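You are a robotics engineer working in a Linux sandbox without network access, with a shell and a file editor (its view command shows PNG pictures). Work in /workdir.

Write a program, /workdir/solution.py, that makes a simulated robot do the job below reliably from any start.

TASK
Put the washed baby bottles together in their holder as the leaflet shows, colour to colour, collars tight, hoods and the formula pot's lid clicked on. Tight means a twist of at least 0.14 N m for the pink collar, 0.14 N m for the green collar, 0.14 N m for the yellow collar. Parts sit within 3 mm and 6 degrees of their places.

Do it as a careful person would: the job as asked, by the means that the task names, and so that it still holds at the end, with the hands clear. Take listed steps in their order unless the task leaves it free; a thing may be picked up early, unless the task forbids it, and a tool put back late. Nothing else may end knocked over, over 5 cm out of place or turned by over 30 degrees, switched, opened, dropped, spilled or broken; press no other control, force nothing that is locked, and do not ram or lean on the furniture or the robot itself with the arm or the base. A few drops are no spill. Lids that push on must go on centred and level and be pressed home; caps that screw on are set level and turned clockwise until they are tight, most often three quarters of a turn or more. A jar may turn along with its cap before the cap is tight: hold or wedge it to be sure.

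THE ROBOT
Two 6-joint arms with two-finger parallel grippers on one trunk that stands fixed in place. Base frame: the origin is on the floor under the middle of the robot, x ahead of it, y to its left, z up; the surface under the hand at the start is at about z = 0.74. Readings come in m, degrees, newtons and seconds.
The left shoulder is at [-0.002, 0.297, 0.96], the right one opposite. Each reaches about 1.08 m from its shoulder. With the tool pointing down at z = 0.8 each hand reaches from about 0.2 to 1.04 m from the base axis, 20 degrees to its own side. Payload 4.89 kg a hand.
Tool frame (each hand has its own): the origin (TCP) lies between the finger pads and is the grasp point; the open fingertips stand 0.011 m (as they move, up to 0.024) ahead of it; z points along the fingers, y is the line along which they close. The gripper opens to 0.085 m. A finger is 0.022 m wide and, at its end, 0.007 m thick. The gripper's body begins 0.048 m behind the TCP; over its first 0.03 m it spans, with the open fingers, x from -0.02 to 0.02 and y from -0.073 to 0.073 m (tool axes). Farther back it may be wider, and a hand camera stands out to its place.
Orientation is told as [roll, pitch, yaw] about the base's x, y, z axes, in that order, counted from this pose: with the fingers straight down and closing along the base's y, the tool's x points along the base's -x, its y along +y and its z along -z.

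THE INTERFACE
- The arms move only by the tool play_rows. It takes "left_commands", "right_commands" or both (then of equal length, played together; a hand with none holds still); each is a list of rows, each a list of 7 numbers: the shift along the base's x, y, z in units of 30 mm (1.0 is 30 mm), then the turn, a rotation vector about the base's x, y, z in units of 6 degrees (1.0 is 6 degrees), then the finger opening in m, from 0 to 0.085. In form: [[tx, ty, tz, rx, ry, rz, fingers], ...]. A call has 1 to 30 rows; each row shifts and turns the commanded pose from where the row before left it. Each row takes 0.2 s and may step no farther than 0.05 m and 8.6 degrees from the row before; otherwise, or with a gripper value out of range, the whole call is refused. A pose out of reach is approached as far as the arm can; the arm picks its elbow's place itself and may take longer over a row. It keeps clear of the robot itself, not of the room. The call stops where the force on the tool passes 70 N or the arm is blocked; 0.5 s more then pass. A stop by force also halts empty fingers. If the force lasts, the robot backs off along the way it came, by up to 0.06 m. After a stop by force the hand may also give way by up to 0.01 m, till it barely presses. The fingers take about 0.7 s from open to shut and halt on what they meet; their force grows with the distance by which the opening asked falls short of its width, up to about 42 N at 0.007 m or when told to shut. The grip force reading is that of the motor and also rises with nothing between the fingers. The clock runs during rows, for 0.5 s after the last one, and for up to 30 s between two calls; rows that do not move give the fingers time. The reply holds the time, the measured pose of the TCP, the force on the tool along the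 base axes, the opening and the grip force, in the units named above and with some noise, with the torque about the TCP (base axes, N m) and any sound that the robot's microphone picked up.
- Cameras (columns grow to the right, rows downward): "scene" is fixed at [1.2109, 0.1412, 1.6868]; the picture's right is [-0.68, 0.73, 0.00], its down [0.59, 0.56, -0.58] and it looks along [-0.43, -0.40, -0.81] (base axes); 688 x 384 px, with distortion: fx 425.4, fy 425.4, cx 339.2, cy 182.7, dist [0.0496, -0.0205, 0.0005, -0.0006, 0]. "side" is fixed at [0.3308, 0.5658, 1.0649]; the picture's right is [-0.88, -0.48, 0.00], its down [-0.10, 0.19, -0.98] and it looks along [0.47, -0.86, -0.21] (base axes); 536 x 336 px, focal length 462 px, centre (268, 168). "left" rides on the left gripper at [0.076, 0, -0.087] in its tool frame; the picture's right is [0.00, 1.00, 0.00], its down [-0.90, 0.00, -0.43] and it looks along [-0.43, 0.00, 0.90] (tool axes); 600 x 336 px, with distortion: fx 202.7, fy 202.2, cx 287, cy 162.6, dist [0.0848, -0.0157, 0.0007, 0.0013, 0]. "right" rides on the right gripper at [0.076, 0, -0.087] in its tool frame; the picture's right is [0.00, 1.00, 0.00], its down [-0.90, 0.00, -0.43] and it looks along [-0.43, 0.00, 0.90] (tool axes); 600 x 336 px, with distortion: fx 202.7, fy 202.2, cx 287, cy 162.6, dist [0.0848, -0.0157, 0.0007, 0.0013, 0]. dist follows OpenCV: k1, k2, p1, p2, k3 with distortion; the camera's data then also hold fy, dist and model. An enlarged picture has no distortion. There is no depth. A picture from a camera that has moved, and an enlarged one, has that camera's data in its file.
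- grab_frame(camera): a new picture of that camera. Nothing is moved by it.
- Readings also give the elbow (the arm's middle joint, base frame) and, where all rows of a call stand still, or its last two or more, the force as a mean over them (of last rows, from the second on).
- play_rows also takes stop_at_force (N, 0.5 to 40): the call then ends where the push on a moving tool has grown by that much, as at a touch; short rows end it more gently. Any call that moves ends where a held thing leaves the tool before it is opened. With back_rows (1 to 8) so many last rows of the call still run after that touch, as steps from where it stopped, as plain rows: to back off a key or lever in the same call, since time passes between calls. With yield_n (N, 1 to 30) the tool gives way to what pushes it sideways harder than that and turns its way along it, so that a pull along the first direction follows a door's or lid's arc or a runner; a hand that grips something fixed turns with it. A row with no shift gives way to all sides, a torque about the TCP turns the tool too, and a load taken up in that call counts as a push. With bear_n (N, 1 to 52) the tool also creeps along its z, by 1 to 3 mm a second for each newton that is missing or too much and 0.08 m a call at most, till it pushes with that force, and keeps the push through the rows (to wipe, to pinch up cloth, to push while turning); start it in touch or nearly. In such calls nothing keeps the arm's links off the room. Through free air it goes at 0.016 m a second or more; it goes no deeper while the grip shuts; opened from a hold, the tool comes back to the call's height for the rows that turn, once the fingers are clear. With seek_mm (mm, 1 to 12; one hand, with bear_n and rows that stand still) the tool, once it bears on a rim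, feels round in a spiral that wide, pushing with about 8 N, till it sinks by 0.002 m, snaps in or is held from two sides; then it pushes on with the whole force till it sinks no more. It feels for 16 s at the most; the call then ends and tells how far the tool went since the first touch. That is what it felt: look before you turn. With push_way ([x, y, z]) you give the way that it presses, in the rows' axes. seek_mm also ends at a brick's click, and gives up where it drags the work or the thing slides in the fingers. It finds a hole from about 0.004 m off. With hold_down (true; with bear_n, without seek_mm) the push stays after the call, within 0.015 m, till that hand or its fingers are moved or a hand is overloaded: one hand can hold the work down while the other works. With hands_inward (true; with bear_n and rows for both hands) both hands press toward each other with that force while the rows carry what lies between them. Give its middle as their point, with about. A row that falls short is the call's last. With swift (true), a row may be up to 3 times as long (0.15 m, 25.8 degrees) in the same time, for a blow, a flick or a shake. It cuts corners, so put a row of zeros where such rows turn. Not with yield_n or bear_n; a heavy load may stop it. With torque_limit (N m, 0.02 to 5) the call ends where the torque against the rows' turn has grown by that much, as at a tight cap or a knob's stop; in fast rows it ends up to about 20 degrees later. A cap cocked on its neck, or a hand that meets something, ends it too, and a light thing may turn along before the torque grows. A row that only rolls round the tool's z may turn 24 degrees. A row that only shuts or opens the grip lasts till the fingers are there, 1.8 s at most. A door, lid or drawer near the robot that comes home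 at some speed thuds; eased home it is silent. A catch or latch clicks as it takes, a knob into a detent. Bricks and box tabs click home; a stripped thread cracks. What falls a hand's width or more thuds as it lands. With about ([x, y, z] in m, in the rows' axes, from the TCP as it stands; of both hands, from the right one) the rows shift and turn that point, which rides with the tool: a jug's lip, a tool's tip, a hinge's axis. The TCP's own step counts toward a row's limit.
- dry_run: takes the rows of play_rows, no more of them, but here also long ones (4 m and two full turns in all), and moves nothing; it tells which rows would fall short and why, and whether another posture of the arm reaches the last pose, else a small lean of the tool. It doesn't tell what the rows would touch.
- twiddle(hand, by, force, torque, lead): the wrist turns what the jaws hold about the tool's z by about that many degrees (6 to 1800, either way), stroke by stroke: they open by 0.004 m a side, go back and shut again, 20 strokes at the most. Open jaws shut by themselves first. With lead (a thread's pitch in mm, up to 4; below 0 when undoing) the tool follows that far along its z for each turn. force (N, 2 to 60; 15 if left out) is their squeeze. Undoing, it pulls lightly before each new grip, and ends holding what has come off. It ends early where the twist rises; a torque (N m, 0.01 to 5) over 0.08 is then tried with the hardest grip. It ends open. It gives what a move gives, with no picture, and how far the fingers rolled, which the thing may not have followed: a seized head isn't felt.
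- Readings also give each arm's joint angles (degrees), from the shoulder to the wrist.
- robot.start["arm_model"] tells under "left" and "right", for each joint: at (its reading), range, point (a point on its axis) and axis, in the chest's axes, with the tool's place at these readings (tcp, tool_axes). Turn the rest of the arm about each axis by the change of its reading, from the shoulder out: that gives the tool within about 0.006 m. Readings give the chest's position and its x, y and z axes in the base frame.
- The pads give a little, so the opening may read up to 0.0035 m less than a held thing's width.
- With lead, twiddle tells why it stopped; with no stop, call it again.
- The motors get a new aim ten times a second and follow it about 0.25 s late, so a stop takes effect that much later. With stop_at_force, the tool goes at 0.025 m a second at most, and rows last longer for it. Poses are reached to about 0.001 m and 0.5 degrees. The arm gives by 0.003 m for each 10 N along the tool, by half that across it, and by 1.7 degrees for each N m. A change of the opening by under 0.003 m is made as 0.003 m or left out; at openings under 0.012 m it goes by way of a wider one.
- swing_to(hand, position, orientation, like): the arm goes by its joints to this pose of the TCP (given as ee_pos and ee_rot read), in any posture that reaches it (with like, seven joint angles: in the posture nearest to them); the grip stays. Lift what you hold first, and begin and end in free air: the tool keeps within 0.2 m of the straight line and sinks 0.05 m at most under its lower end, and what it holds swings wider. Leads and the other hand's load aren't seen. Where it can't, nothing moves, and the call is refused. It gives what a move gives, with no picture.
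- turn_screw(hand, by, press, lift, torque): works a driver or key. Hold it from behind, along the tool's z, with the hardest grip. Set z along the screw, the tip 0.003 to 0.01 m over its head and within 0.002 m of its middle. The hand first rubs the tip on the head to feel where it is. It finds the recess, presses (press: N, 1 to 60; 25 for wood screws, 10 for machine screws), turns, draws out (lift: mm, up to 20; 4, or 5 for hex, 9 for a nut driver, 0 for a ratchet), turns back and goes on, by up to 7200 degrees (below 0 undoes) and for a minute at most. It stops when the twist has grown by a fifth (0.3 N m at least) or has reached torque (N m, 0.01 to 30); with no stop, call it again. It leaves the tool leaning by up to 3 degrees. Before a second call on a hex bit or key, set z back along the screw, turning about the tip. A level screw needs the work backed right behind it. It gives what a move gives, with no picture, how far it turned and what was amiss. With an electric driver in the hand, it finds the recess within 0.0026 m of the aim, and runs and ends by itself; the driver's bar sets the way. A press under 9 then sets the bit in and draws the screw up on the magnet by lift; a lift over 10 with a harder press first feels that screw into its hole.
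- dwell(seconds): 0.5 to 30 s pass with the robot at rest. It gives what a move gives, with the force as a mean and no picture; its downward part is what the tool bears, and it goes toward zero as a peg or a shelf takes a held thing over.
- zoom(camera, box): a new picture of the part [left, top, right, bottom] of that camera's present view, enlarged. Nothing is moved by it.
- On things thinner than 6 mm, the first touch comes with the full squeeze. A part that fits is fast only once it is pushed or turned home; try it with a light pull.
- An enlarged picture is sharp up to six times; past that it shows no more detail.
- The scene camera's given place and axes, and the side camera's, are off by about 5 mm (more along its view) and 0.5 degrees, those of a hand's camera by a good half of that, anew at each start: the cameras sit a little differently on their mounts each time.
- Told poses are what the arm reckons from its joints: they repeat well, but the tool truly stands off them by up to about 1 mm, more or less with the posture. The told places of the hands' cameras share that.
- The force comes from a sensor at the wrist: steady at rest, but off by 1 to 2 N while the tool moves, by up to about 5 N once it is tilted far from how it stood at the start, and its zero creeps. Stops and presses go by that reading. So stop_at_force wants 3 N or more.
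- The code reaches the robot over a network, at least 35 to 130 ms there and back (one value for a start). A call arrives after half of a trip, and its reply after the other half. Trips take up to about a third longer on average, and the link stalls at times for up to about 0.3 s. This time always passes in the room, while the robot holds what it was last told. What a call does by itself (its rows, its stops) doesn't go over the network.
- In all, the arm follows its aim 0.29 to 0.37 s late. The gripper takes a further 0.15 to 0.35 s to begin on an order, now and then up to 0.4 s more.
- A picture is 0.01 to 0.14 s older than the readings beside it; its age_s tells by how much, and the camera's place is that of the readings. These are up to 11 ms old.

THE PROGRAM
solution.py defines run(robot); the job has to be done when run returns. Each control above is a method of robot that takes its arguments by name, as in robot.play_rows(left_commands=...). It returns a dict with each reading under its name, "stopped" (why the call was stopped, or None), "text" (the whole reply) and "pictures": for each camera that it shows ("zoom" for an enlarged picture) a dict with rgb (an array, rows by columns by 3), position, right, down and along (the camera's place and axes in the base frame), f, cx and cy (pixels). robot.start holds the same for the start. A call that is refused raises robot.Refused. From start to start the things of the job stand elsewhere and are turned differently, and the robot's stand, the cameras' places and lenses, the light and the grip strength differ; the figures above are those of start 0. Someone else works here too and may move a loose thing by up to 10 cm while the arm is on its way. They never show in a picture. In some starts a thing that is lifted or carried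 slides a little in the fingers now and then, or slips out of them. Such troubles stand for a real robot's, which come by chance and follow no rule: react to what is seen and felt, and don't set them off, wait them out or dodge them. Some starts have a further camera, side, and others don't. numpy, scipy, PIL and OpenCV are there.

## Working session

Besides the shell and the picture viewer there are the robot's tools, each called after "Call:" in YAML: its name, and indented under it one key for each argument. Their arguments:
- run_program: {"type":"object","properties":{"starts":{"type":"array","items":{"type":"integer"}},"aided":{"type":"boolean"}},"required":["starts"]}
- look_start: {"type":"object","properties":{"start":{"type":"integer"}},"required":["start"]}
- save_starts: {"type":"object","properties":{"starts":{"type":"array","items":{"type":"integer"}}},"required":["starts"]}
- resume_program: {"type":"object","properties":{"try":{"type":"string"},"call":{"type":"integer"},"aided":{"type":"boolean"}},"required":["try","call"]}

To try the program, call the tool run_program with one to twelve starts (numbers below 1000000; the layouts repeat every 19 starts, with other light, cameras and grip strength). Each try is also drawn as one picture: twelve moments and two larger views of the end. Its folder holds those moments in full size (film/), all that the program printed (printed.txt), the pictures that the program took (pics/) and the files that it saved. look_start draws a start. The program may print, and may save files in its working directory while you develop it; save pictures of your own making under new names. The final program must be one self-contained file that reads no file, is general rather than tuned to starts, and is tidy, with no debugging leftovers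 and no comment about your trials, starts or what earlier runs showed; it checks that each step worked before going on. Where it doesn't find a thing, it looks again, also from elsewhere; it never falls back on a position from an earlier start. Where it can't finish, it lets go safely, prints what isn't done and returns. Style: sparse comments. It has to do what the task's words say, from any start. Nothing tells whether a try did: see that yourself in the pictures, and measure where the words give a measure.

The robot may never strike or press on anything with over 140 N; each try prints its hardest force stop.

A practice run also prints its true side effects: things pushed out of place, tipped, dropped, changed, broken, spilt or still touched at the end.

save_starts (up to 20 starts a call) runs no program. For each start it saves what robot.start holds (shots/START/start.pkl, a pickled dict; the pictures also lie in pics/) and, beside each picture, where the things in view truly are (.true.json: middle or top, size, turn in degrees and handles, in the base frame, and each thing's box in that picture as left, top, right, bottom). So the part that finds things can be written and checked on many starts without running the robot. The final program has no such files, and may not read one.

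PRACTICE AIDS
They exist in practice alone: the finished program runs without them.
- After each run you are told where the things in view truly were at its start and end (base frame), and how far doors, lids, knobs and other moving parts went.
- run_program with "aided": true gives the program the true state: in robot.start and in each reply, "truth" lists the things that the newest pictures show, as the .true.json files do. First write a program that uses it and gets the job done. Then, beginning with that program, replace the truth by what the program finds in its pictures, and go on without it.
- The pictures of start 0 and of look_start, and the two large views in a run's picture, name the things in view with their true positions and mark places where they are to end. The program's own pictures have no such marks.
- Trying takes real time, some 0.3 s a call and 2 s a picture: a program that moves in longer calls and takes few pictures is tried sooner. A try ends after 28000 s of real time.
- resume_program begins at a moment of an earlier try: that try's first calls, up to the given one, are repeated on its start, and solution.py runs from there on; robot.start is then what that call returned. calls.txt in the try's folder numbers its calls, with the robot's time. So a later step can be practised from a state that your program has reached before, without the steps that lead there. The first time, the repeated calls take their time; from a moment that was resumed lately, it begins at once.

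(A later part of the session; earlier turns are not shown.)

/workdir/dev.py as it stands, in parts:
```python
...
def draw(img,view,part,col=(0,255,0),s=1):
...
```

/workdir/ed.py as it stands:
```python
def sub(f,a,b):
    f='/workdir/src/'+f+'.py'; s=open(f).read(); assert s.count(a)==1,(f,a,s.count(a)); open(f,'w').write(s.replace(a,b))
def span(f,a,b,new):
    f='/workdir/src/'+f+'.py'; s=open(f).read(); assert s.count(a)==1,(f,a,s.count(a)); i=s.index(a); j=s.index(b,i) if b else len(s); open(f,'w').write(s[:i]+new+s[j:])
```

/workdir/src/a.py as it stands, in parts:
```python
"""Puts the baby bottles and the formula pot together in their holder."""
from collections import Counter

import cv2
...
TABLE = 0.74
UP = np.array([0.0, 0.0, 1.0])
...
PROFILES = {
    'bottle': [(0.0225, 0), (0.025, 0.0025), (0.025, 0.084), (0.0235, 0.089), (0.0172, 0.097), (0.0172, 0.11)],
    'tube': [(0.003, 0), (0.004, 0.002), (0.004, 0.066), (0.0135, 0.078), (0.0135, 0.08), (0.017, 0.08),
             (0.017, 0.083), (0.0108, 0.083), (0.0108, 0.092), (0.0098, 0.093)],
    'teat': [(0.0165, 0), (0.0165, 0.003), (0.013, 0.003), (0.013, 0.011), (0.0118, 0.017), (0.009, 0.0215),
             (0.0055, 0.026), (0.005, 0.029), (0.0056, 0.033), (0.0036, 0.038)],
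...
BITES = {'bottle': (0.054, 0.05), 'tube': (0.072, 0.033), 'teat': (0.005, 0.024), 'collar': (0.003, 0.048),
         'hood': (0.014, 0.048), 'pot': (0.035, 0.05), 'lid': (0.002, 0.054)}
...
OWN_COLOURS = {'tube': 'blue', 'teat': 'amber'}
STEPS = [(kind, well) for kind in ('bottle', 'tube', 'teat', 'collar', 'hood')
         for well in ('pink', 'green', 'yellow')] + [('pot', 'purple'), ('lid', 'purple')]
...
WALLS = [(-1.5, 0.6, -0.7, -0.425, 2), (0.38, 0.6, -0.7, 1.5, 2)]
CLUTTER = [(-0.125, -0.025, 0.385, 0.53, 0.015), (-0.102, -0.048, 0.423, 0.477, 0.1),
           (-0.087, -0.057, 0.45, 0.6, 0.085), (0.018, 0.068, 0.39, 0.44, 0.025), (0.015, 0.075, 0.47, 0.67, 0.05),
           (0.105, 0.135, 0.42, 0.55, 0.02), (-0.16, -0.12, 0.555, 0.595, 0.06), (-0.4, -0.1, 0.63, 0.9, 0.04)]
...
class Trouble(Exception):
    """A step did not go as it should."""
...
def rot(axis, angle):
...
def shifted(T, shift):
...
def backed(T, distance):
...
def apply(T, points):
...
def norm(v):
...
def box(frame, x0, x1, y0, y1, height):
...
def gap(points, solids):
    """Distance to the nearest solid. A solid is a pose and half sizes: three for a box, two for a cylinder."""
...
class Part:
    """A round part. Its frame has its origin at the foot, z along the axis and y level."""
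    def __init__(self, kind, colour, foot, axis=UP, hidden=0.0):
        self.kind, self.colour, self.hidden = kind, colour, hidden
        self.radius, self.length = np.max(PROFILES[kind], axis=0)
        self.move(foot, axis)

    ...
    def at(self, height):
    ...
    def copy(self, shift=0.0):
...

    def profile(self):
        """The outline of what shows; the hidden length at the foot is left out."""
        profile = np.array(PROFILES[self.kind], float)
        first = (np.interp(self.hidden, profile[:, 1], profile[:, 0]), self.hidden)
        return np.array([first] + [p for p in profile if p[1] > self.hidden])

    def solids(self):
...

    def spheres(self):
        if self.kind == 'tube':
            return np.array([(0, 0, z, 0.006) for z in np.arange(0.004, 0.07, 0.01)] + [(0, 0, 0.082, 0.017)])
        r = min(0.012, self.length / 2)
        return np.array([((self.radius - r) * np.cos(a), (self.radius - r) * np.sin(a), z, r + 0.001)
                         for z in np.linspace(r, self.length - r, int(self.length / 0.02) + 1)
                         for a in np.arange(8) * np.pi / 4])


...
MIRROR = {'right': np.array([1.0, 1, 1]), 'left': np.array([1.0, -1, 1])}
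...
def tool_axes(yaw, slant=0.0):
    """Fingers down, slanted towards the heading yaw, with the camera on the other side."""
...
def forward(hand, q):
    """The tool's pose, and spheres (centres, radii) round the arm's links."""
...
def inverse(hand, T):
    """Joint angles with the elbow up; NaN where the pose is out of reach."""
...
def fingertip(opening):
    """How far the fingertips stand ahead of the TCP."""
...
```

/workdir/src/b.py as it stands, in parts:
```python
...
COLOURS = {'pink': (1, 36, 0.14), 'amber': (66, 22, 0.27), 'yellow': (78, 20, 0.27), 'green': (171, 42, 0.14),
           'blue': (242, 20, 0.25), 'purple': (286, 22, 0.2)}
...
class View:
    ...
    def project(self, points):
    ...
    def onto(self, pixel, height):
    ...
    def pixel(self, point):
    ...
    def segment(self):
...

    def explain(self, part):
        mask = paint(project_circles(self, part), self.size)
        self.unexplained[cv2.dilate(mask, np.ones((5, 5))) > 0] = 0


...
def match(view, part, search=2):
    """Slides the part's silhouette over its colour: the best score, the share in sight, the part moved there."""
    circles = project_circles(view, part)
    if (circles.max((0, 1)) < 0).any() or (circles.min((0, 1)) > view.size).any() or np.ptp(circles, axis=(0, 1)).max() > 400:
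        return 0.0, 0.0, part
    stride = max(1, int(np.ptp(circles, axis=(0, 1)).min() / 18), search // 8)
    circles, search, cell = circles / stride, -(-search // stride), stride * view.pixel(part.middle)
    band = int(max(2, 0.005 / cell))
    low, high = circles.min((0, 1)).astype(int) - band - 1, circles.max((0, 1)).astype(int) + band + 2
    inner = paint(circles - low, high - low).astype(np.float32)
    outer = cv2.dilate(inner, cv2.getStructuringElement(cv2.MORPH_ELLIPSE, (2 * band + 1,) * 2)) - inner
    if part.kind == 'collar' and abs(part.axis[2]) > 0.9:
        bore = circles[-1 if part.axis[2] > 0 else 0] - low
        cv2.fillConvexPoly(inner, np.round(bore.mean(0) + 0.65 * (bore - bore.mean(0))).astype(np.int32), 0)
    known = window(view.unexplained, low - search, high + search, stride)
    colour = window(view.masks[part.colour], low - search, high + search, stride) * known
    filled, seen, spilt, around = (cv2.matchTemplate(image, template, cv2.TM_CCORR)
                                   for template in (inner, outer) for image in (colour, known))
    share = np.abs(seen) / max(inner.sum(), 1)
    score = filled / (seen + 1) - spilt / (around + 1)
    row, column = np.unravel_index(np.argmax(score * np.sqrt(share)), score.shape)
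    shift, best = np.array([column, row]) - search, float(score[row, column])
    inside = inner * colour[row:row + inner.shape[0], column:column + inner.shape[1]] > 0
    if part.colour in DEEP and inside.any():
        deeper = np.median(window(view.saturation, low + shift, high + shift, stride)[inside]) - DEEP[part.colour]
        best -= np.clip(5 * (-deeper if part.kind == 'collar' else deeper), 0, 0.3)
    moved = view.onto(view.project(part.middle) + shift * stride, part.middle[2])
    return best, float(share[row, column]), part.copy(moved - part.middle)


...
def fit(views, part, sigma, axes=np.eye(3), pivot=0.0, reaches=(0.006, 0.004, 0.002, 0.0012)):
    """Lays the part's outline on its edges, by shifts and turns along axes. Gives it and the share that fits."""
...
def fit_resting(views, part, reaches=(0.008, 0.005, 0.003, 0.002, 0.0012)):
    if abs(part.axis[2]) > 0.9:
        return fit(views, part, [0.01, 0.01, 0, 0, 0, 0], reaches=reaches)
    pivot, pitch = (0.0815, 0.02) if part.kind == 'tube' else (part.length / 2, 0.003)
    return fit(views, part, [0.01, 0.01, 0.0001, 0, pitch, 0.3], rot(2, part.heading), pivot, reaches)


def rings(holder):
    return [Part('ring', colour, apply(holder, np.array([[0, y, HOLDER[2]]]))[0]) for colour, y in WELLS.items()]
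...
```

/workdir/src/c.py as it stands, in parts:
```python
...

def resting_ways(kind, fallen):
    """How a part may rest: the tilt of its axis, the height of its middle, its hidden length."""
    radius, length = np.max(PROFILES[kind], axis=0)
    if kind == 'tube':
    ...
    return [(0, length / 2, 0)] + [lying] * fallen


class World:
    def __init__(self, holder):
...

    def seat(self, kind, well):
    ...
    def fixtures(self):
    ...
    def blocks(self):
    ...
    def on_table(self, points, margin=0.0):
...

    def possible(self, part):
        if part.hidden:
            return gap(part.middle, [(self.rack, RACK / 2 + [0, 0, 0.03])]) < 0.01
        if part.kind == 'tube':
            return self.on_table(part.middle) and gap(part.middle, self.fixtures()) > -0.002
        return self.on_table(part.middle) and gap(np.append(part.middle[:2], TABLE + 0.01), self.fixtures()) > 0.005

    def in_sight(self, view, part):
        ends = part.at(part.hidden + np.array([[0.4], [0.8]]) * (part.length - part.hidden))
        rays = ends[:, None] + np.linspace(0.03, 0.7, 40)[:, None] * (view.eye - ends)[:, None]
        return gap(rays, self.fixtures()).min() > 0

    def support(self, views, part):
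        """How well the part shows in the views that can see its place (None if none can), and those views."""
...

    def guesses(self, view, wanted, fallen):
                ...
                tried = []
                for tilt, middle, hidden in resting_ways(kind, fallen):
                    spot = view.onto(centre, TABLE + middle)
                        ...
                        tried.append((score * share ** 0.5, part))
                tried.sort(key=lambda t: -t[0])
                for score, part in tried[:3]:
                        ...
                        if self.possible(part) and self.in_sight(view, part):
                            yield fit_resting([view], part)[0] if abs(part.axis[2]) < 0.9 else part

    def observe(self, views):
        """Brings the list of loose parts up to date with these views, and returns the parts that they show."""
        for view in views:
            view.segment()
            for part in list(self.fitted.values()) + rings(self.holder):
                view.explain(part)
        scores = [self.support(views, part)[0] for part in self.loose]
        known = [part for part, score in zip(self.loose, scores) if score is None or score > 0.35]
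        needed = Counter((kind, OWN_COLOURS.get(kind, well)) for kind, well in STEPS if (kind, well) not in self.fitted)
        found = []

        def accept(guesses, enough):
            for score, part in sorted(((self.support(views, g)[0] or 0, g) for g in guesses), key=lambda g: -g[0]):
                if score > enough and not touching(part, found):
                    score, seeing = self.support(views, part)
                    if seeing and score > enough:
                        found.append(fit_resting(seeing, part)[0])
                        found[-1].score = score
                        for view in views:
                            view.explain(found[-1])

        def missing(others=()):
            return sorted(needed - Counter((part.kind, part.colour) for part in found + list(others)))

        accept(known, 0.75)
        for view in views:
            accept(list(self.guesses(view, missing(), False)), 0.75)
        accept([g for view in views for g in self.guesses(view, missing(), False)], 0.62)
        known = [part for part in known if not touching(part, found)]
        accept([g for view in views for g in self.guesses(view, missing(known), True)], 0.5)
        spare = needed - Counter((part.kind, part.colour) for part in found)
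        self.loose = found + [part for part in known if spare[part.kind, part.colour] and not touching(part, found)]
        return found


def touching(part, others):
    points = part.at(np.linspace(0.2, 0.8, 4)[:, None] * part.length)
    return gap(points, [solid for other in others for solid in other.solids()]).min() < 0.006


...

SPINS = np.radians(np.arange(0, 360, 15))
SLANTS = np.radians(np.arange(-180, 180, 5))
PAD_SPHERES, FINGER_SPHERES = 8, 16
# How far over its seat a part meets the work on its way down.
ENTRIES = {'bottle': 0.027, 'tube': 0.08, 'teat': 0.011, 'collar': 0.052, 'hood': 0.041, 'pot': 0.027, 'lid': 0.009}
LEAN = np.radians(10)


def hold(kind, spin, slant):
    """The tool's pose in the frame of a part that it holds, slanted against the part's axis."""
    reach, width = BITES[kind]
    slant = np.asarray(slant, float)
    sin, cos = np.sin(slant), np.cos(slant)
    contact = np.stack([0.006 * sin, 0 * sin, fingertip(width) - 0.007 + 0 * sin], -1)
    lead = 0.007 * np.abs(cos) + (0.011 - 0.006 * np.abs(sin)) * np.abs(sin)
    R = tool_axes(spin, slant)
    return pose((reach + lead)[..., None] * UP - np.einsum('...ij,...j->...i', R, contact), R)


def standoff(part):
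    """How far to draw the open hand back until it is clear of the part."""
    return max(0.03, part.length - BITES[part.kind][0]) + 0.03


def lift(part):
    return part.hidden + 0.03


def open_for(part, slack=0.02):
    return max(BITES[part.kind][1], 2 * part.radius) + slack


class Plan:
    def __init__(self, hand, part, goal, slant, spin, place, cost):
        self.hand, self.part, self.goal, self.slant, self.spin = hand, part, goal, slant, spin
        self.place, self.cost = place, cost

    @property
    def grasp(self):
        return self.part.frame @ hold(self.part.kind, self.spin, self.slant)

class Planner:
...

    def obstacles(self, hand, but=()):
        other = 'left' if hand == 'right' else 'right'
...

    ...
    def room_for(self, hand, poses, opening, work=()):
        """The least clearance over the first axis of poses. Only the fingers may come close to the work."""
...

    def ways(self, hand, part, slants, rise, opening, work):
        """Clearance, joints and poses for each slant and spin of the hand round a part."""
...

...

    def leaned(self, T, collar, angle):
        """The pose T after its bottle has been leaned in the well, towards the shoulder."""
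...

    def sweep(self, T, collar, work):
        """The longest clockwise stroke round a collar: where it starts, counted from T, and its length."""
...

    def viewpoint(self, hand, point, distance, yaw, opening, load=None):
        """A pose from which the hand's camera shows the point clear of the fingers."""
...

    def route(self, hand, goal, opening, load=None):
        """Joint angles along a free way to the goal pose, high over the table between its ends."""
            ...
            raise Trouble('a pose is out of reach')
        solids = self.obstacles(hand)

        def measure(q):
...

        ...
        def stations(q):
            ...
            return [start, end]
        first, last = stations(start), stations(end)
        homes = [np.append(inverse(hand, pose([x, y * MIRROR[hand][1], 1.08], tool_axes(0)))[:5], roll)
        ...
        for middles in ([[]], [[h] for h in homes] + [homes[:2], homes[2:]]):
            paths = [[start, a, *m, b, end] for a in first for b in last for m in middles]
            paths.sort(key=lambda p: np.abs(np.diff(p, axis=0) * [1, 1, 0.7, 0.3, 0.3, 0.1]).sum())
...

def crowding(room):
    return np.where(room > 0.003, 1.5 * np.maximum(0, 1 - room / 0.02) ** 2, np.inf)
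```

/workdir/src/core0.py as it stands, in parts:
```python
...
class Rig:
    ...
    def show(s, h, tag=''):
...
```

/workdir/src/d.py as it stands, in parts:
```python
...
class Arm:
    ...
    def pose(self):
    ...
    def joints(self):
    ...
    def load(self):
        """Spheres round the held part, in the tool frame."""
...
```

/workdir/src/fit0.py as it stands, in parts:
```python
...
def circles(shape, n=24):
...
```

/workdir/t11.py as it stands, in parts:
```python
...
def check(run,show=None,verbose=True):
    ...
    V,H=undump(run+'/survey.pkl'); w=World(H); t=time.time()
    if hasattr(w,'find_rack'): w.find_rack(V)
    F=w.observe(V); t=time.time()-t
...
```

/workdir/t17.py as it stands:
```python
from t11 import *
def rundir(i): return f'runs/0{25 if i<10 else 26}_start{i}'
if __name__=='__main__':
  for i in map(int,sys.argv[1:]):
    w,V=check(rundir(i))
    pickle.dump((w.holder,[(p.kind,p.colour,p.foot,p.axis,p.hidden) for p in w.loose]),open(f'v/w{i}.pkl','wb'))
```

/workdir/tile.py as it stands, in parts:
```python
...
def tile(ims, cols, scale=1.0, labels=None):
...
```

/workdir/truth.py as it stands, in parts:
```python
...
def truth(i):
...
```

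```bash
cd /workdir && cat > p2.py <<'EOF'
from ed import *
sub('a',"from collections import Counter\n","from collections import Counter, namedtuple\n")
sub('a',"""        self.kind, self.colour, self.hidden = kind, colour, hidden
""","""        self.kind, self.colour, self.hidden, self.certainty = kind, colour, hidden, 0.0
""")
sub('a',"""    def profile(self):""","""    def carried(self, T):
        return Part(self.kind, self.colour, T[:3, :3] @ self.foot + T[:3, 3], T[:3, :3] @ self.axis, self.hidden)

    def profile(self):""")
sub('b',"""    def explain(self, part):""","""    def hide(self, T, half):
        \"\"\"Behind a block nothing can be told, except where a colour shows in front of it.\"\"\"
        corners = apply(T, half * np.array([(x, y, z) for x in (-1, 1) for y in (-1, 0, 1) for z in (0, 1)]))
        if ((corners - self.eye) @ self.axes[:, 2]).min() > 0.02:
            block = cv2.fillConvexPoly(np.zeros_like(self.open), cv2.convexHull(self.project(corners).astype(np.int32)), 1)
            self.unexplained[block > sum(self.masks.values())] = 0

    def explain(self, part):""")
sub('b',"""    if abs(part.axis[2]) > 0.9:
        return fit(views, part, [0.01, 0.01, 0, 0, 0, 0], reaches=reaches)
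    pivot, pitch = (0.0815, 0.02) if part.kind == 'tube' else (part.length / 2, 0.003)
""","""    pivot, pitch = (0.0815, 0.02) if part.kind == 'tube' else (part.length / 2, 0.003)
    if abs(part.axis[2]) > 0.9:
        lean = 0.02 * (part.kind == 'tube')
        return fit(views, part, [0.01, 0.01, 0, lean, lean, 0], pivot=pivot, reaches=reaches)
""")
span('c',"def resting_ways","class World",'''def resting(kind, colour, spot, tilt=0, heading=0.0):
    """A part that rests on the table with its middle over the spot, its axis tilted by so many degrees."""
    part = Part(kind, colour, np.zeros(3), rot(2, heading) @ rot(1, np.radians(tilt)) @ UP)
    lowest = (np.array(PROFILES[kind]) @ [-np.sin(part.tilt), np.cos(part.tilt)]).min()
    return part.copy(np.append(spot[:2] - part.middle[:2], TABLE - lowest))


def resting_tilts(kind, fallen):
    if kind == 'tube':
        return [80, 94, 0] + [180] * fallen
    return [0] + ([107] if kind == 'teat' else [90, 180]) * fallen


''')
span('c',"    def possible(self, part):","    def support",'''    def possible(self, part):
        if part.kind == 'tube':
            return self.on_table(part.middle) and gap(part.at(0.08), self.fixtures()) > 0
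        return self.on_table(part.middle) and gap(np.append(part.middle[:2], TABLE + 0.01), self.fixtures()) > 0.005

    def in_sight(self, view, part):
        point = part.at(0.8 * part.length)
        return gap(point + np.linspace(0.03, 0.7, 40)[:, None] * (view.eye - point), self.fixtures()).min() > 0

''')
span('c',"                for tilt, middle, hidden in resting_ways","                tried.sort",'''                for tilt in resting_tilts(kind, fallen):
                    spot = view.onto(centre, resting(kind, colour, np.zeros(3), tilt).middle[2])
                    if not self.on_table(spot, -0.03) or gap(spot, self.fixtures()) < -0.025:
                        continue
                    for heading in np.radians(np.arange(0, 360, 15) if tilt % 180 else [0]):
                        score, share, part = match(view, resting(kind, colour, spot, tilt, heading), int(max(width, height) / 3))
                        tried.append((score * share ** 0.5, part))
''')
sub('c',"yield fit_resting([view], part)[0] if abs(part.axis[2]) < 0.9 else part","yield fit_resting([view], part)[0] if abs(part.axis[2]) < 0.9 else part")
span('c',"    def observe(self, views):","def touching",'''    def observe(self, views):
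        """Brings the list of loose parts up to date with these views, and returns the parts that they show."""
        for view in views:
            view.segment()
            for block in self.blocks():
                view.hide(*block)
            for part in list(self.fitted.values()) + rings(self.holder):
                view.explain(part)
        needed = Counter((kind, OWN_COLOURS.get(kind, well)) for kind, well in STEPS if (kind, well) not in self.fitted)
        found = []

        def missing(others=()):
            return sorted(needed - Counter((part.kind, part.colour) for part in found + list(others)))

        def accept(guesses, enough):
            for score, part in sorted(((self.support(views, g)[0] or 0, g) for g in guesses), key=lambda g: -g[0]):
                if score > enough and (part.kind, part.colour) in missing() and not touching(part, found):
                    score, seeing = self.support(views, part)
                    if seeing and score > enough:
                        found.append(fit_resting(seeing, part)[0])
                        found[-1].certainty = score
                        for view in views:
                            view.explain(found[-1])

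        def unseen():
            left = [(part, self.support(views, part)[0]) for part in self.loose if not touching(part, found)]
            return [part for part, score in left if (part.kind, part.colour) in missing() and (score is None or score > 0.35)]

        accept(self.loose, 0.75)
        for view in views:
            accept(list(self.guesses(view, missing(), False)), 0.75)
        accept(self.loose + [g for view in views for g in self.guesses(view, missing(unseen()), False)], 0.62)
        accept([g for view in views for g in self.guesses(view, missing(unseen()), True)], 0.5)
        self.loose = found + unseen()
        return found


''')
EOF
python3 p2.py && sed -i "s/if hasattr(w,'find_rack'): w.find_rack(V)/w.rack=spot_rack(V)[0]/; s/\.score/.certainty/g" t11.py && sed -i "s/pickle.dump((w.holder,/pickle.dump((w.holder,w.rack,/" t17.py && (python3 t17.py 0 1 2 3 4 5 6 7 8 9 > v/o1.txt &  python3 t17.py 10 11 12 13 14 15 16 17 18 > v/o2.txt; wait); cat v/o1.txt v/o2.txt | sed "s/runs.0.._//; s/('lid', 'purple', .[^)]*, 0, \(0\...\?\))/lid \1/"
```

```text
start0 t=2.2 maxerr 3.8 [(0.77, 'collar', 'pink'), (0.77, 'hood', 'yellow')] MISS [] EXTRA [lid 0.8]
start1 t=5.4 maxerr 1.4 [(0.58, 'hood', 'yellow'), (0.75, 'bottle', 'yellow')] MISS [('tube', 'blue', array([0.787, 0.044, 0.751]))] EXTRA [lid 0.87]
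start2 t=3.5 maxerr 4.9 [(0.7, 'bottle', 'yellow'), (0.71, 'hood', 'yellow')] MISS [] EXTRA [lid 0.85]
start3 t=2.3 maxerr 3.2 [(0.71, 'collar', 'green'), (0.74, 'bottle', 'yellow')] MISS [] EXTRA [lid 0.91]
start4 t=2.0 maxerr 3.9 [(0.76, 'teat', 'amber'), (0.76, 'tube', 'blue')] MISS [] EXTRA [lid 0.9]
start5 t=2.4 maxerr 1.8 [(0.7, 'hood', 'yellow'), (0.76, 'tube', 'blue')] MISS [] EXTRA [lid 0.88]
start6 t=2.3 maxerr 3.2 [(0.76, 'tube', 'blue'), (0.78, 'collar', 'green')] MISS [] EXTRA [lid 0.9]
start7 t=2.0 maxerr 3.9 [(0.76, 'tube', 'blue'), (0.77, 'collar', 'pink')] MISS [] EXTRA [lid 0.91]
start8 t=5.2 maxerr 3.4 [(0.54, 'bottle', 'yellow'), (0.69, 'tube', 'blue')] MISS [] EXTRA [('lid', 'purple', [0.07, -0.36, 0.006], 180, 0.63)]
start9 t=1.9 maxerr 2.5 [(0.75, 'collar', 'pink'), (0.82, 'collar', 'green')] MISS [] EXTRA [lid 0.89]
start10 t=3.7 maxerr 4.0 [(0.65, 'tube', 'blue'), (0.75, 'bottle', 'yellow')] MISS [] EXTRA [lid 0.85]
start11 t=4.0 maxerr 4.3 [(0.7, 'tube', 'blue'), (0.72, 'bottle', 'yellow')] MISS [] EXTRA [lid 0.76]
start12 t=4.0 maxerr 2.8 [(0.72, 'bottle', 'yellow'), (0.72, 'tube', 'blue')] MISS [] EXTRA [lid 0.91]
start13 t=3.5 maxerr 3.2 [(0.66, 'hood', 'yellow'), (0.72, 'tube', 'blue')] MISS [] EXTRA [lid 0.92]
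start14 t=2.3 maxerr 4.0 [(0.72, 'collar', 'pink'), (0.76, 'teat', 'amber')] MISS [] EXTRA [lid 0.86]
start15 t=2.5 maxerr 4.0 [(0.66, 'collar', 'pink'), (0.72, 'collar', 'green')] MISS [] EXTRA [lid 0.89]
start16 t=2.6 maxerr 2.4 [(0.73, 'bottle', 'yellow'), (0.74, 'collar', 'pink')] MISS [] EXTRA [lid 0.86]
start17 t=3.1 maxerr 1.8 [(0.74, 'bottle', 'yellow'), (0.74, 'teat', 'amber')] MISS [] EXTRA [lid 0.91]
start18 t=3.0 maxerr 2.7 [(0.7, 'tube', 'blue'), (0.76, 'bottle', 'yellow')] MISS [] EXTRA [lid 0.81]
```

```bash
cd /workdir && cat > t22.py <<'EOF'
from t17 import *
def probe(i,name,near):
    w,V=check(rundir(i))
    t=min((t for t in truth(i) if t['name']==name),key=lambda t:norm(np.array(t['centre'])[:2]-near))
    k,c=NAMES[name]; p=resting(k,c,np.array(t['centre']),round(t['tilt']),np.radians(t['yaw']-90)); ims=[]
    for n,v in enumerate(V):
        v.segment()
        for b in w.blocks(): v.hide(*b)
        for f in w.loose:
            if norm(f.middle-p.middle)>0.02: v.explain(f)
        s,sh,_=match(v,p); print(n,round(s,2),round(sh,2),w.in_sight(v,p),end=' | ')
        if sh>0.4:
            u=v.project(p.middle).astype(int).clip(0,[600,336]); im=bgr(v); im2=im.copy(); im2[v.masks[c]>0]=(255,255,255); im2[v.unexplained==0]//=3; draw(im2,v,p)
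            ims.append(np.vstack([cv2.resize(np.pad(x,((50,50),(50,50),(0,0)))[u[1]:u[1]+100,u[0]:u[0]+100],None,fx=2.5,fy=2.5) for x in (im,im2)]))
    print(w.possible(p)); return ims
if __name__=='__main__':
    cv2.imwrite('v/a.png',tile(probe(1,'vent tube',[0.787,0.044])+probe(8,'yellow baby bottle',[0,0])+probe(1,'yellow hood',[0,0]),7))
EOF
python3 t22.py | cut -c1-330
```

```text
runs/025_start1 t=5.0 maxerr 1.4 [(0.58, 'hood', 'yellow'), (0.75, 'bottle', 'yellow')] MISS [('tube', 'blue', array([0.787, 0.044, 0.751]))] EXTRA [('lid', 'purple', [0.178, -0.267, 0.006], 0, 0.87)]
0 0.74 0.56 True | 1 0.0 0.0 False | 2 0.0 0.01 False | 3 0.63 0.06 False | 4 0.71 0.42 True | 5 0.0 0.0 False | 6 0.0 0.0 True | 7 0.84 0.9 True | 8 0.67 0.73 True | 9 0.76 0.62 True | True
runs/025_start8 t=5.6 maxerr 3.4 [(0.54, 'bottle', 'yellow'), (0.69, 'tube', 'blue')] MISS [] EXTRA [('lid', 'purple', [0.07, -0.36, 0.006], 180, 0.63)]
0 0.0 0.0 True | 1 0.0 0.0 True | 2 0.86 0.52 True | 3 0.0 0.0 True | 4 0.83 0.61 True | 5 0.0 0.0 True | 6 0.0 0.0 True | 7 0.0 0.0 True | 8 0.0 0.0 True | 9 0.45 1.0 True | True
runs/025_start1 t=5.1 maxerr 1.4 [(0.58, 'hood', 'yellow'), (0.75, 'bottle', 'yellow')] MISS [('tube', 'blue', array([0.787, 0.044, 0.751]))] EXTRA [('lid', 'purple', [0.178, -0.267, 0.006], 0, 0.87)]
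0 0.49 0.62 True | 1 0.0 0.0 True | 2 0.93 0.1 True | 3 0.0 0.0 True | 4 0.64 0.92 True | 5 0.0 0.0 True | 6 0.0 0.0 True | 7 0.56 0.62 True | 8 0.58 1.0 True | 9 0.78 0.45 True | True
```

View /workdir/v/a.png

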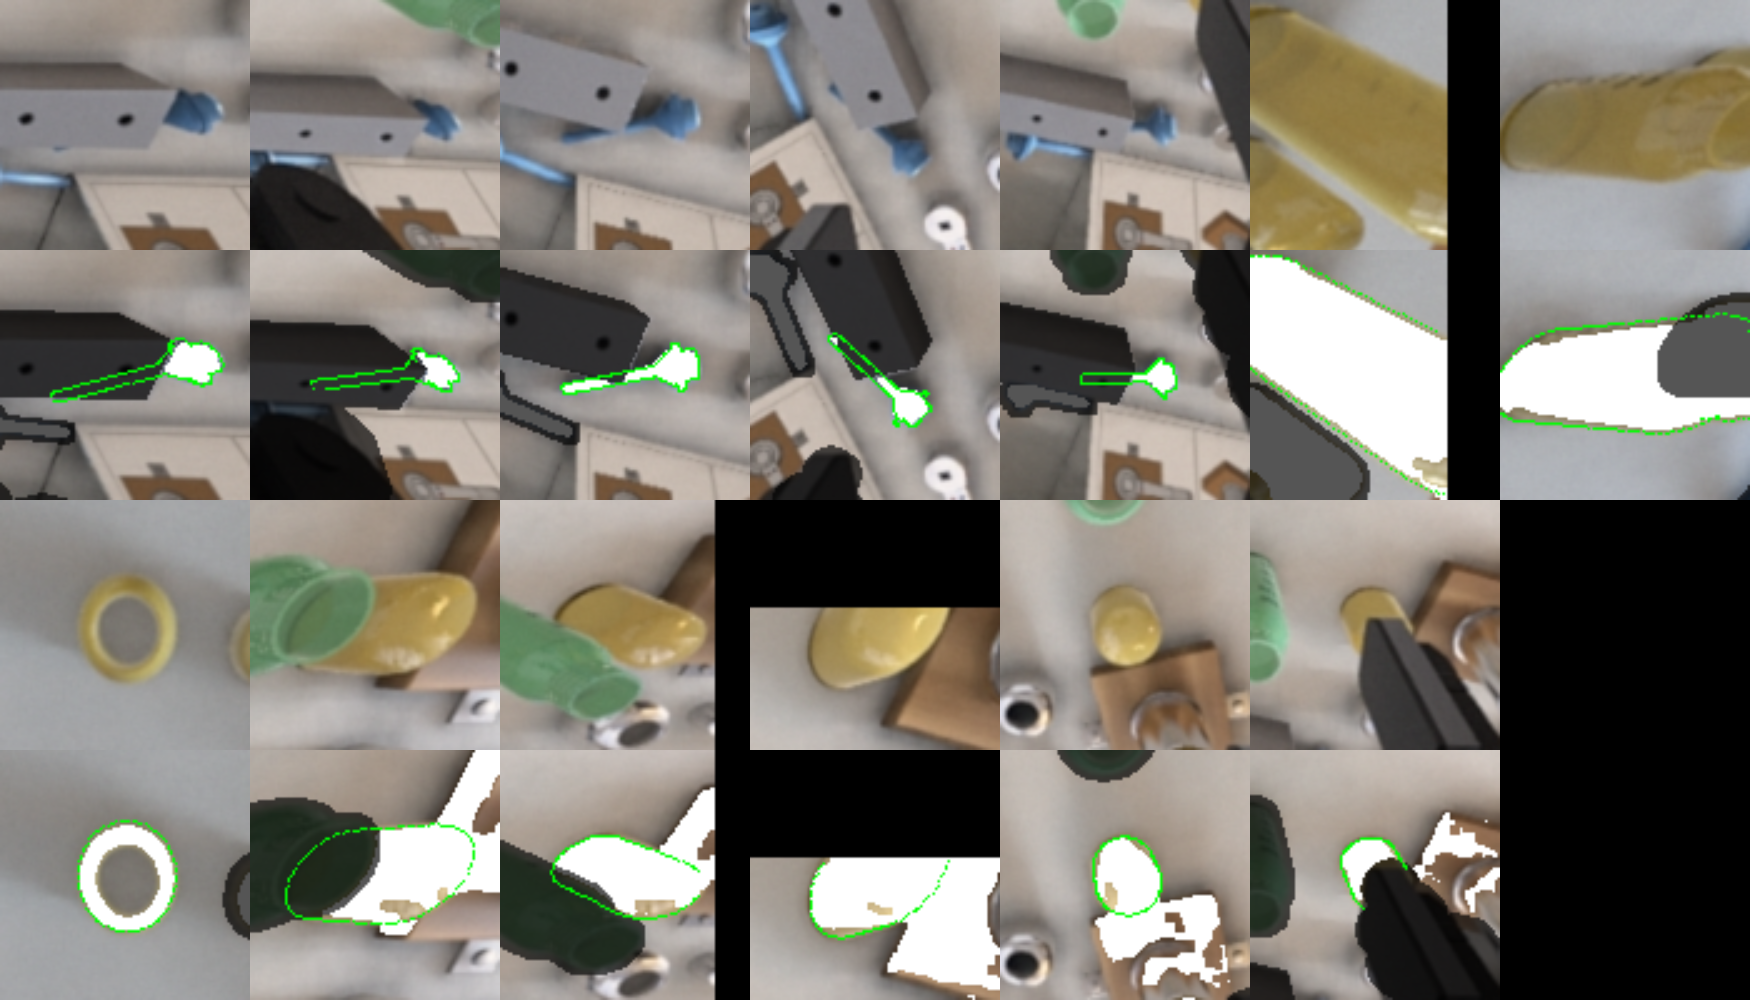

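```bash
cd /workdir && cat > p3.py <<'EOF'
from ed import *
span('b',"    def hide(self, T, half):","    def explain",'''    def hide(self, T, half, colours=COLOURS):
        """Behind a block nothing can be told, except where one of the colours shows in front of it."""
        corners = apply(T, half * np.array([(x, y, z) for x in (-1, 1) for y in (-1, 0, 1) for z in (0, 1)]))
        if ((corners - self.eye) @ self.axes[:, 2]).min() > 0.02:
            block = cv2.fillConvexPoly(np.zeros_like(self.open), cv2.convexHull(self.project(corners).astype(np.int32)), 1)
            self.unexplained[block > sum(self.masks[colour] for colour in colours)] = 0

''')
sub('b',"""    if part.kind == 'collar' and abs(part.axis[2]) > 0.9:
        bore = circles[-1 if part.axis[2] > 0 else 0] - low
        cv2.fillConvexPoly(inner, np.round(bore.mean(0) + 0.65 * (bore - bore.mean(0))).astype(np.int32), 0)
""","""    if part.kind in ('collar', 'bottle'):
        bore = circles[-1 if (view.eye - part.middle) @ part.axis > 0 else 0] - low
        cv2.fillConvexPoly(inner, np.round(bore.mean(0) + 0.75 * (bore - bore.mean(0))).astype(np.int32), 0)
""")
sub('c',"""                view.hide(*block)
""","""                view.hide(*block)
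            view.hide(*box(self.room, *TAP_BOARD), ('pink', 'green', 'blue', 'purple'))
""")
sub('a',"CLUTTER = [(-0.125, -0.025, 0.385, 0.53, 0.015), (","TAP_BOARD = (-0.125, -0.025, 0.385, 0.53, 0.015)\nCLUTTER = [TAP_BOARD, (")
EOF
python3 p3.py; cat > t23.py <<'EOF'
from t17 import *
w,V=check(rundir(1)); v=V[7]
print([ (g.middle,np.degrees([g.heading,g.tilt]),w.support(V,g)[0],touching(g,w.loose)) for g in w.guesses(v,[('tube','blue')],False)])
print(cv2.connectedComponentsWithStats(v.masks['blue']*v.unexplained)[2])
EOF
python3 t23.py | cut -c1-500
```

```text
runs/025_start1 t=3.4 maxerr 1.4 [(0.77, 'bottle', 'yellow'), (0.79, 'bottle', 'green')] MISS [('tube', 'blue', array([0.787, 0.044, 0.751]))] EXTRA [('lid', 'purple', [0.178, -0.267, 0.006], 0, 0.87)]
[(array([0.7625, 0.0368, 0.7865]), array([0., 0.]), np.float64(0.14081497426592385), np.False_)]
[[     0      0    600    336 201210]
 [   586      0      9      2     15]
 [   351    124     29     18    278]
 [   326    137     19      6     70]
 [     0    260      7      6     27]]
```

```bash
cd /workdir && cat > p4.py <<'EOF'
from ed import *
sub('c',"""                        score, share, part = match(view, resting(kind, colour, spot, tilt, heading), int(max(width, height) / 3))
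""","""                        part = resting(kind, colour, spot, tilt, heading)
                        if kind == 'tube':
                            part = part.copy(view.onto(centre, part.at(0.068)[2]) - part.at(0.068))
                        score, share, part = match(view, part, int(max(width, height, 0.05 / view.pixel(spot)) / 3))
""")
sub('c',"[107] if kind == 'teat' else [90, 180]","[107] if kind == 'teat' else [90]")
span('c',"SPINS = np.radians","    def obstacles",'''SPINS = np.radians(np.arange(0, 360, 15))
SLANTS = np.radians(np.arange(-180, 180, 5))
PAD_SPHERES, FINGER_SPHERES = 8, 16
# How far over its seat a part meets the work on its way down.
ENTRIES = {'bottle': 0.027, 'tube': 0.08, 'teat': 0.038, 'collar': 0.052, 'hood': 0.041, 'pot': 0.027, 'lid': 0.038}
LEAN = np.radians(10)
PARKED = {'right': pose([0.4, -0.33, 1.1], tool_axes(0)), 'left': pose([0.4, 0.39, 1.1], tool_axes(0))}

# A way to hold a part; side is -1 where its foot points up.
Bite = namedtuple('Bite', 'reach width opening side least_slant')
Plan = namedtuple('Plan', 'hand part bite grasp goal place cost')


def bites(part, any_way=False):
    reach, width = BITES[part.kind]
    ways = [(reach, width, max(width, 2 * part.radius) + slack, 0) for slack in (0.02, 0.009)]
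    if any_way and part.kind == 'tube':
        ways[1:1] = [(reach, 0.008, 0.021, np.radians(70)) for reach in (0.042, 0.028)]
    if part.axis[2] < -0.7:
        return [Bite(part.length - reach, width, opening, -1, least) for reach, width, opening, least in ways]
    return [Bite(reach, width, opening, 1, least) for reach, width, opening, least in ways]


def hold(bite, spin, slant):
    """The tool's pose in the frame of a part that it holds, slanted against the part's axis."""
    slant = np.asarray(slant, float)
    sin, cos = np.sin(slant), np.cos(slant)
    contact = np.stack([0.006 * bite.side * sin, 0 * sin, fingertip(bite.width) - 0.007 + 0 * sin], -1)
    lead = 0.007 * np.abs(cos) + (0.011 - 0.006 * np.abs(sin)) * np.abs(sin)
    R = tool_axes(spin, slant)
    return pose((bite.reach + bite.side * lead)[..., None] * UP - np.einsum('...ij,...j->...i', R, contact), R)


def standoff(part):
    """How far to draw the open hand back until it is clear of the part."""
    return max(0.03, part.length - BITES[part.kind][0]) + 0.03


def lift(part):
    return 0.08 if part.kind == 'tube' and part.axis[2] > 0.9 else 0.03


def letting_go(bite):
    return max(bite.opening - 0.008, bite.width + 0.009)


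class Planner:
    def __init__(self, world, joints):
        self.world, self.joints = world, joints
        self.least = 0.003

''')
span('c',"    def obstacles","    def spheres",'''    def obstacles(self, hand, but=(), parked=True):
        other = 'left' if hand == 'right' else 'right'
        T, centres, _ = forward(other, inverse(other, PARKED[other]) if parked else self.joints(other))
        centres = [centres[k] for k in (2, 4, 5, 9)] + [backed(T, d)[:3, 3] for d in (0.04, 0.12)]
        return self.world.solids(but) + [(pose(c), np.array([0.11, 0.1])) for c in centres] + \\
            [(pose([0, 0, 0]), np.array([0.2, 0.6, 0.81]))]

''')
span('c',"    def ways(self","    def leaned",'''    def ways(self, hand, part, bite, slants, rise, work):
        """The cost, the wrist's roll and the pose for each slant and spin of the hand round a part."""
        T = part.frame @ hold(bite, SPINS, slants[:, None])
        tips = np.array([(x, y * (bite.opening / 2 + 0.007), fingertip(bite.width)) for x in (-0.011, 0.011) for y in (-1, 1)])
        steep = np.arccos(-T[..., 2, 2].clip(-1, 1))
        fair = (np.abs(T[..., 2, 1]) < 0.51) & (steep < np.radians(63)) & (apply(T, tips)[..., 2].min(-1) > TABLE + 0.001)
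        room, q = np.full(fair.shape, -1.0), np.zeros(fair.shape + (6,))
        if fair.any():
            P = T[fair]
            path = [P, backed(P, standoff(part) / 2), backed(P, standoff(part)), shifted(P, UP * rise)]
            room[fair], q[fair] = self.room_for(hand, np.stack(path), bite.opening, work)
        crowding = np.where(room > self.least, 1.5 * np.maximum(0, 1 - room / 0.02) ** 2, np.inf)
        return crowding + 4 * steep ** 2 + 2 * steep + 6 * T[..., 2, 1] ** 2, np.nan_to_num(q[..., 5]), T

    def plan(self, hand, part, bite, goals, steepest=np.pi, stack=None):
        """The best way to take the part and put it at the first goal that allows one."""
        slants = SLANTS[(np.abs(SLANTS) <= steepest + 1e-6) & (np.abs(SLANTS) >= bite.least_slant)]
        before, roll, T = self.ways(hand, part, bite, slants, lift(part), [part])
        usable = np.isfinite(before).any(1)
        before, roll, T, slants = before[usable], roll[usable], T[usable], slants[usable]
        before += 0.03 * np.abs(roll - self.joints(hand)[5])
        rise, work = 0.03 + (0 if stack is None else ENTRIES[part.kind]), [part] + (stack or [])
        for goal in goals if usable.any() else ():
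            after, roll_after, P = self.ways(hand, goal, bite._replace(opening=letting_go(bite)), slants, rise, work)
            total = before[:, :, None] + after[:, None, :] + 0.03 * np.abs(roll[:, :, None] - roll_after[:, None, :])
            if stack and part.kind == 'collar':
                total = before[:, :, None] + after[:, None, :] + 0.06 * (roll_after[:, None, :] + np.pi)
            k, i, j = np.unravel_index(np.argmin(total), total.shape)
            if np.isfinite(total[k, i, j]):
                return Plan(hand, part, bite, T[k, i], goal, P[k, j], total[k, i, j])
        return None

    def fitting(self, part, well):
        """How the right hand can bring the part straight to its seat."""
        steepest = np.radians(55 if part.kind == 'tube' else 15)
        goals, stack = [self.world.seat(part.kind, well)], self.world.stack(well)
        return first(self.plan('right', part, bite, goals, steepest, stack) for bite in bites(part))

    def free_places(self, part, well):
        """Open places on the table, handiest first, from which the part can be fitted."""
        x, y = np.meshgrid(np.arange(0.36, 0.92, 0.02), np.arange(-0.5, 0.2, 0.02))
        spots = np.c_[x.ravel(), y.ravel(), np.full(x.size, TABLE + 0.01)]
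        spots = spots[self.world.on_table(spots, 0.07)]
        room = gap(spots, self.world.solids([part]))
        merit = np.minimum(room, 0.09) - 0.08 * norm(spots[:, :2] - [0.58, -0.15])
        merit[room < 0.045] = -np.inf
        tilt = 80 if part.kind == 'tube' else 0 if part.axis[2] > -0.7 else 90 if part.length > 0.03 else 58
        for _ in range(14):
            if np.isinf(merit.max()):
                return
            spot = spots[np.argmax(merit)]
            merit[norm(spots - spot) < 0.05] = -np.inf
            for heading in np.radians((180, 135, 225, 90, 270, 45, 315, 0) if tilt else [0]):
                goal = resting(part.kind, part.colour, spot, tilt, heading)
                clear = gap(apply(goal.frame, goal.spheres()[:, :3]), self.world.solids([part])).min() > 0.025
                if clear and (tilt in (58, 90) or self.fitting(goal, well)):
                    yield goal

    def staging(self, part, well):
        """How either hand can set the part down where it is easier to take."""
        return first(self.plan(hand, part, bite, self.free_places(part, well)) for hand in MIRROR for bite in bites(part, True))

''')
span('c',"    def sweep(self","    def viewpoint",'''    def stroke(self, collar, work):
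        """The longest clockwise stroke round a collar, at the least slant that allows one: its first pose and length."""
        bite, angles = bites(collar)[1], np.radians(np.arange(0, 360, 7.5))
        for slant in np.radians([0, 5, -5, 10, -10, 15, -15]):
            upright = pose(collar.foot) @ hold(bite, -angles, slant + 0 * angles)
            path = [shifted(upright, UP * 0.012), upright, [self.leaned(T, collar, LEAN) for T in upright]]
            free = self.room_for('right', np.array(path), bite.opening + 0.002, work)[0] > 0.003
            runs = [np.argmin(np.r_[np.roll(free, -k), False]) for k in range(len(free))]
            if (max(runs) - 1) * angles[1] > np.radians(100):
                return upright[np.argmax(runs)], (max(runs) - 1) * angles[1]
        raise Trouble('there is no room to turn the collar')

    def pressing(self, point, work):
        """A pose in which the shut fingertips rest on the point."""
        slants, spins = np.meshgrid(np.radians(np.arange(0, 21, 4)), SPINS)
        R = tool_axes(spins.ravel(), slants.ravel())
        T = pose(point - np.einsum('nij,nj->ni', R, np.c_[0.011 * (slants.ravel() > 0)[:, None] * [1, 0], np.full(len(R), fingertip(0))]), R)
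        room, q = self.room_for('right', np.stack([T, shifted(T, UP * 0.04)]), 0, work)
        cost = np.where(room > 0.004, 20 * slants.ravel() + np.abs(q[:, 5] - self.joints('right')[5]) / 6, np.inf)
        if np.isinf(cost.min()):
            raise Trouble('there is no room to press the part')
        return T[np.argmin(cost)]

''')
sub('c',"        solids = self.obstacles(hand)\n","        solids = self.obstacles(hand, parked=False)\n")
sub('c',"first, last = stations(start), stations(end)","early, late = stations(start), stations(end)")
sub('c',"for a in first for b in last","for a in early for b in late")
span('c',"def crowding(room)",None,'''def first(options):
    return next((option for option in options if option is not None), None)
''')
EOF
python3 p4.py; cat > t13.py <<'EOF'
from dev import *
def world(i):
    H,R,L=pickle.load(open(f'v/w{i}.pkl','rb')); w=World(H); w.rack=R; w.loose=[Part(*p) for p in L]; return w
def slant(p): return np.degrees(np.arccos(np.clip(-p.grasp[:3,2]@p.part.axis,-1,1)))
def sim(i):
    w=world(i); Q={h:inverse(h,PARKED[h]) for h in MIRROR}; Q0=dict(Q)
    pl=Planner(w,lambda h:Q[h]); out=[]; t=time.time()
    def run(plan,rise):
        h=plan.hand; part=plan.part; G=plan.grasp
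        for o in MIRROR:
            if o!=h: Q[o]=Q0[o]
        st='a'
        try:
            pl.route(h,backed(G,standoff(part)),plan.bite.opening); Q[h]=inverse(h,shifted(G,UP*lift(part))); st='b'
            w.loose.remove(part); S=part.spheres(); load=np.c_[apply(np.linalg.inv(G)@part.frame,S[:,:3]),S[:,3]]
            pl.route(h,shifted(plan.place,UP*rise),plan.bite.width,load)
        except Trouble as e:
            out.append(f'ROUTE{st}!{part.kind}')
            if part in w.loose: w.loose.remove(part)
        Q[h]=inverse(h,backed(plan.place,standoff(part)))
        if h=='left': Q[h]=Q0[h]
    for kind,well in STEPS:
        goal=w.seat(kind,well); parts=[p for p in w.loose if (p.kind,p.colour)==(kind,goal.colour)]
        if not parts: continue
        plans=[p for p in (pl.fitting(p,well) for p in parts) if p]
        if not plans:
            st=first(pl.staging(p,well) for p in parts)
            if not st: out.append(f'FAIL!{kind}{well[0]}{(parts[0].middle-w.holder[:3,3])[:2].round(2)}'); w.loose.remove(parts[0]); w.fitted[kind,well]=goal; continue
            out.append(f'[{st.hand[0]}{slant(st):.0f}/{st.bite.opening*1000:.0f}]'); run(st,0.03); w.loose.append(st.goal); plans=[pl.fitting(st.goal,well)]
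        p=min(plans,key=lambda p:p.cost); run(p,0.03+ENTRIES[kind]); w.fitted[kind,well]=goal
        if slant(p)>1 and kind!='tube' or p.bite!=bites(p.part)[0]: out.append(f'{kind[:2]}{slant(p):.0f}'+'t'*(p.bite!=bites(p.part)[0]))
        try:
            if kind=='collar':
                a=np.degrees(pl.stroke(goal,w.stack(well))[1])
                if a<320: out.append(f's{a:.0f}')
            if kind in('tube','hood','lid'): pl.pressing(goal.at(goal.length),w.stack(well))
        except Trouble as e: out.append('!'+str(e))
    print(i,f'{time.time()-t:.0f}s',' '.join(out),flush=True)
if __name__=='__main__':
    for i in map(int,sys.argv[1:]): sim(i)
EOF
(python3 t17.py 0 1 2 3 4 5 6 7 8 9 > v/o1.txt &  python3 t17.py 10 11 12 13 14 15 16 17 18 > v/o2.txt; wait); cat v/o1.txt v/o2.txt | sed "s/runs.0.._//; s/('lid', 'purple', .[^)]*, 0, \(0\...\?\))/lid \1/" | grep -v "MISS \[\] EXTRA \[lid [0-9.]*\]"; sed -i '/^PARKED = np.array/d;/^STEEPEST/d' src/d.py;  (python3 t13.py 0 1 2 3 4 5 6 7 8 9 > v/o3.txt &  python3 t13.py 10 11 12 13 14 15 16 17 18 > v/o4.txt; wait); cat v/o3.txt v/o4.txt
```

```text
0 3s [r30/70] [r80/54] co15 po15 [r40/74] ROUTEa!lid
1 3s [r25/70] [r80/54] [r80/21] co5 po5 li5
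2 3s bo15 FAIL!tubey[0.17 0.23] s150 [r30/70]
3 3s [r95/54] FAIL!tubey[0.15 0.28] te10 s142 [r20/70] ROUTEa!lid li10
4 3s te5 [r30/53] s127 co15 s142 ho10 po15 [r35/74]
5 4s s135 co5 s142 [r30/68] [r20/70] [r25/74]
6 4s [r80/54] s142 [r25/68] [r30/70] li5
7 3s [r20/70] bo10 [r25/70] [r100/43] FAIL!tubey[0.17 0.23] te10 te5 co10 !there is no room to turn the collar co5 [r25/68] ho15 FAIL!hoodg[0.1  0.09] FAIL!lidp[ 0.19 -0.29]
8 4s [r85/54] [r85/21] FAIL!tubey[0.22 0.28] te5 s142 [r25/68] ho10 [r30/74]
9 3s [r30/70] [r90/54] te5 te5 s135 s142 ho15
10 2s FAIL!tubeg[0.03 0.21] FAIL!tubey[0.09 0.36] s142 co10 ho15
11 3s [r20/70] [r80/54] [l80/54] [r40/53] s142 co15 co5 [r35/74]
12 6s [r20/70] [r80/54] [l80/21] te10 s135 s142 ho10 [r35/70]
13 4s [r80/54] te5 [r20/53] s142 co5 [r20/70] [r25/74]
14 3s bo10 [r80/54] [r25/53] po5
15 3s ROUTEa!tube [r90/54] [r25/53] s142 ho10 po5
16 3s [r20/70] [r80/54] FAIL!tubey[0.16 0.3 ] co15 FAIL!lidp[ 0.27 -0.27]
17 4s [r25/70] bo10 [r80/54] [r80/54] [r35/53] s135 s142 [r35/68] FAIL!hoody[0.24 0.25] po10
18 3s [r80/54] s150 po10 [r40/74]
```

```bash
cd /workdir && cat > t24.py <<'EOF'
from t13 import *
def why(i,kind,xy,nfit):
    w=world(i); Q={h:inverse(h,PARKED[h]) for h in MIRROR}; pl=Planner(w,lambda h:Q[h])
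    p=min((p for p in w.loose if p.kind==kind),key=lambda p:norm((p.middle-w.holder[:3,3])[:2]-xy))
    for k,well in STEPS[:nfit]:
        g=w.seat(k,well); w.fitted[k,well]=g
        c=[q for q in w.loose if (q.kind,q.colour)==(k,g.colour) and q is not p]
        if c: w.loose.remove(c[0])
    print(i,kind,xy,'nfit',nfit,'heading',np.degrees(p.heading).round())
    for h in MIRROR:
        best=[]
        for b in bites(p,True):
            sl=SLANTS[np.abs(SLANTS)>=b.least_slant]; T=p.frame@hold(b,SPINS,sl[:,None])
            tips=np.array([(x,y*(b.opening/2+0.007),fingertip(b.width)) for x in (-0.011,0.011) for y in (-1,1)]); steep=np.arccos(-T[...,2,2].clip(-1,1))
            P=T[(np.abs(T[...,2,1])<0.51)&(steep<np.radians(63))&(apply(T,tips)[...,2].min(-1)>TABLE+0.001)]
            path=np.stack([P,backed(P,standoff(p)/2),backed(P,standoff(p)),shifted(P,UP*lift(p))])
            room,q=pl.room_for(h,path,b.opening,[p]); k=np.argmax(room)
            if room[k]==-1: best.append('unreach'); continue
            c,r=pl.spheres(h,inverse(h,path[:,k]),b.opening); S=pl.obstacles(h,[p]); G=np.array([gap(c,[s])-r for s in S]); o,st,sp=np.unravel_index(np.argmin(G),G.shape)
            best.append(f'{b.opening*1000:.0f}:{room[k]*1000:.0f}mm obs{o} step{st} sph{sp} tilt{np.degrees(np.arccos(-P[k,2,2])):.0f}')
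        print('  ',h,best)
for a in [(2,'tube',[0.17,0.23],3),(3,'tube',[0.15,0.28],3),(7,'tube',[0.17,0.23],3),(7,'hood',[0.1,0.09],12),(7,'hood',[0.1,0.09],0),(7,'lid',[0.19,-0.29],16),(7,'lid',[0.19,-0.29],0),(8,'tube',[0.22,0.28],3),(10,'tube',[0.03,0.21],3),(10,'tube',[0.09,0.36],3),(16,'tube',[0.16,0.3],3),(16,'lid',[0.27,-0.27],16),(17,'hood',[0.24,0.25],12)]: why(*a)
print(len(WALLS),len(CLUTTER))
EOF
python3 t24.py
```

```text
2 tube [0.17, 0.23] nfit 3 heading 100.0Traceback (most recent call last):
  File "/workdir/t24.py", line 22, in <module>
    for a in [(2,'tube',[0.17,0.23],3),(3,'tube',[0.15,0.28],3),(7,'tube',[0.17,0.23],3),(7,'hood',[0.1,0.09],12),(7,'hood',[0.1,0.09],0),(7,'lid',[0.19,-0.29],16),(7,'lid',[0.19,-0.29],0),(8,'tube',[0.22,0.28],3),(10,'tube',[0.03,0.21],3),(10,'tube',[0.09,0.36],3),(16,'tube',[0.16,0.3],3),(16,'lid',[0.27,-0.27],16),(17,'hood',[0.24,0.25],12)]: why(*a)
                                                                                                                                                                                                                                                                                                                                                           ~~~^^^^
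  File "/workdir/t24.py", line 17, in why
    room,q=pl.room_for(h,path,b.opening,[p]); k=np.argmax(room)
                                                ~~~~~~~~~^^^^^^
    return _wrapfunc(a, 'argmax', axis=axis, out=out, **kwds)
    return bound(*args, **kwds)
ValueError: attempt to get argmax of an empty sequence
```

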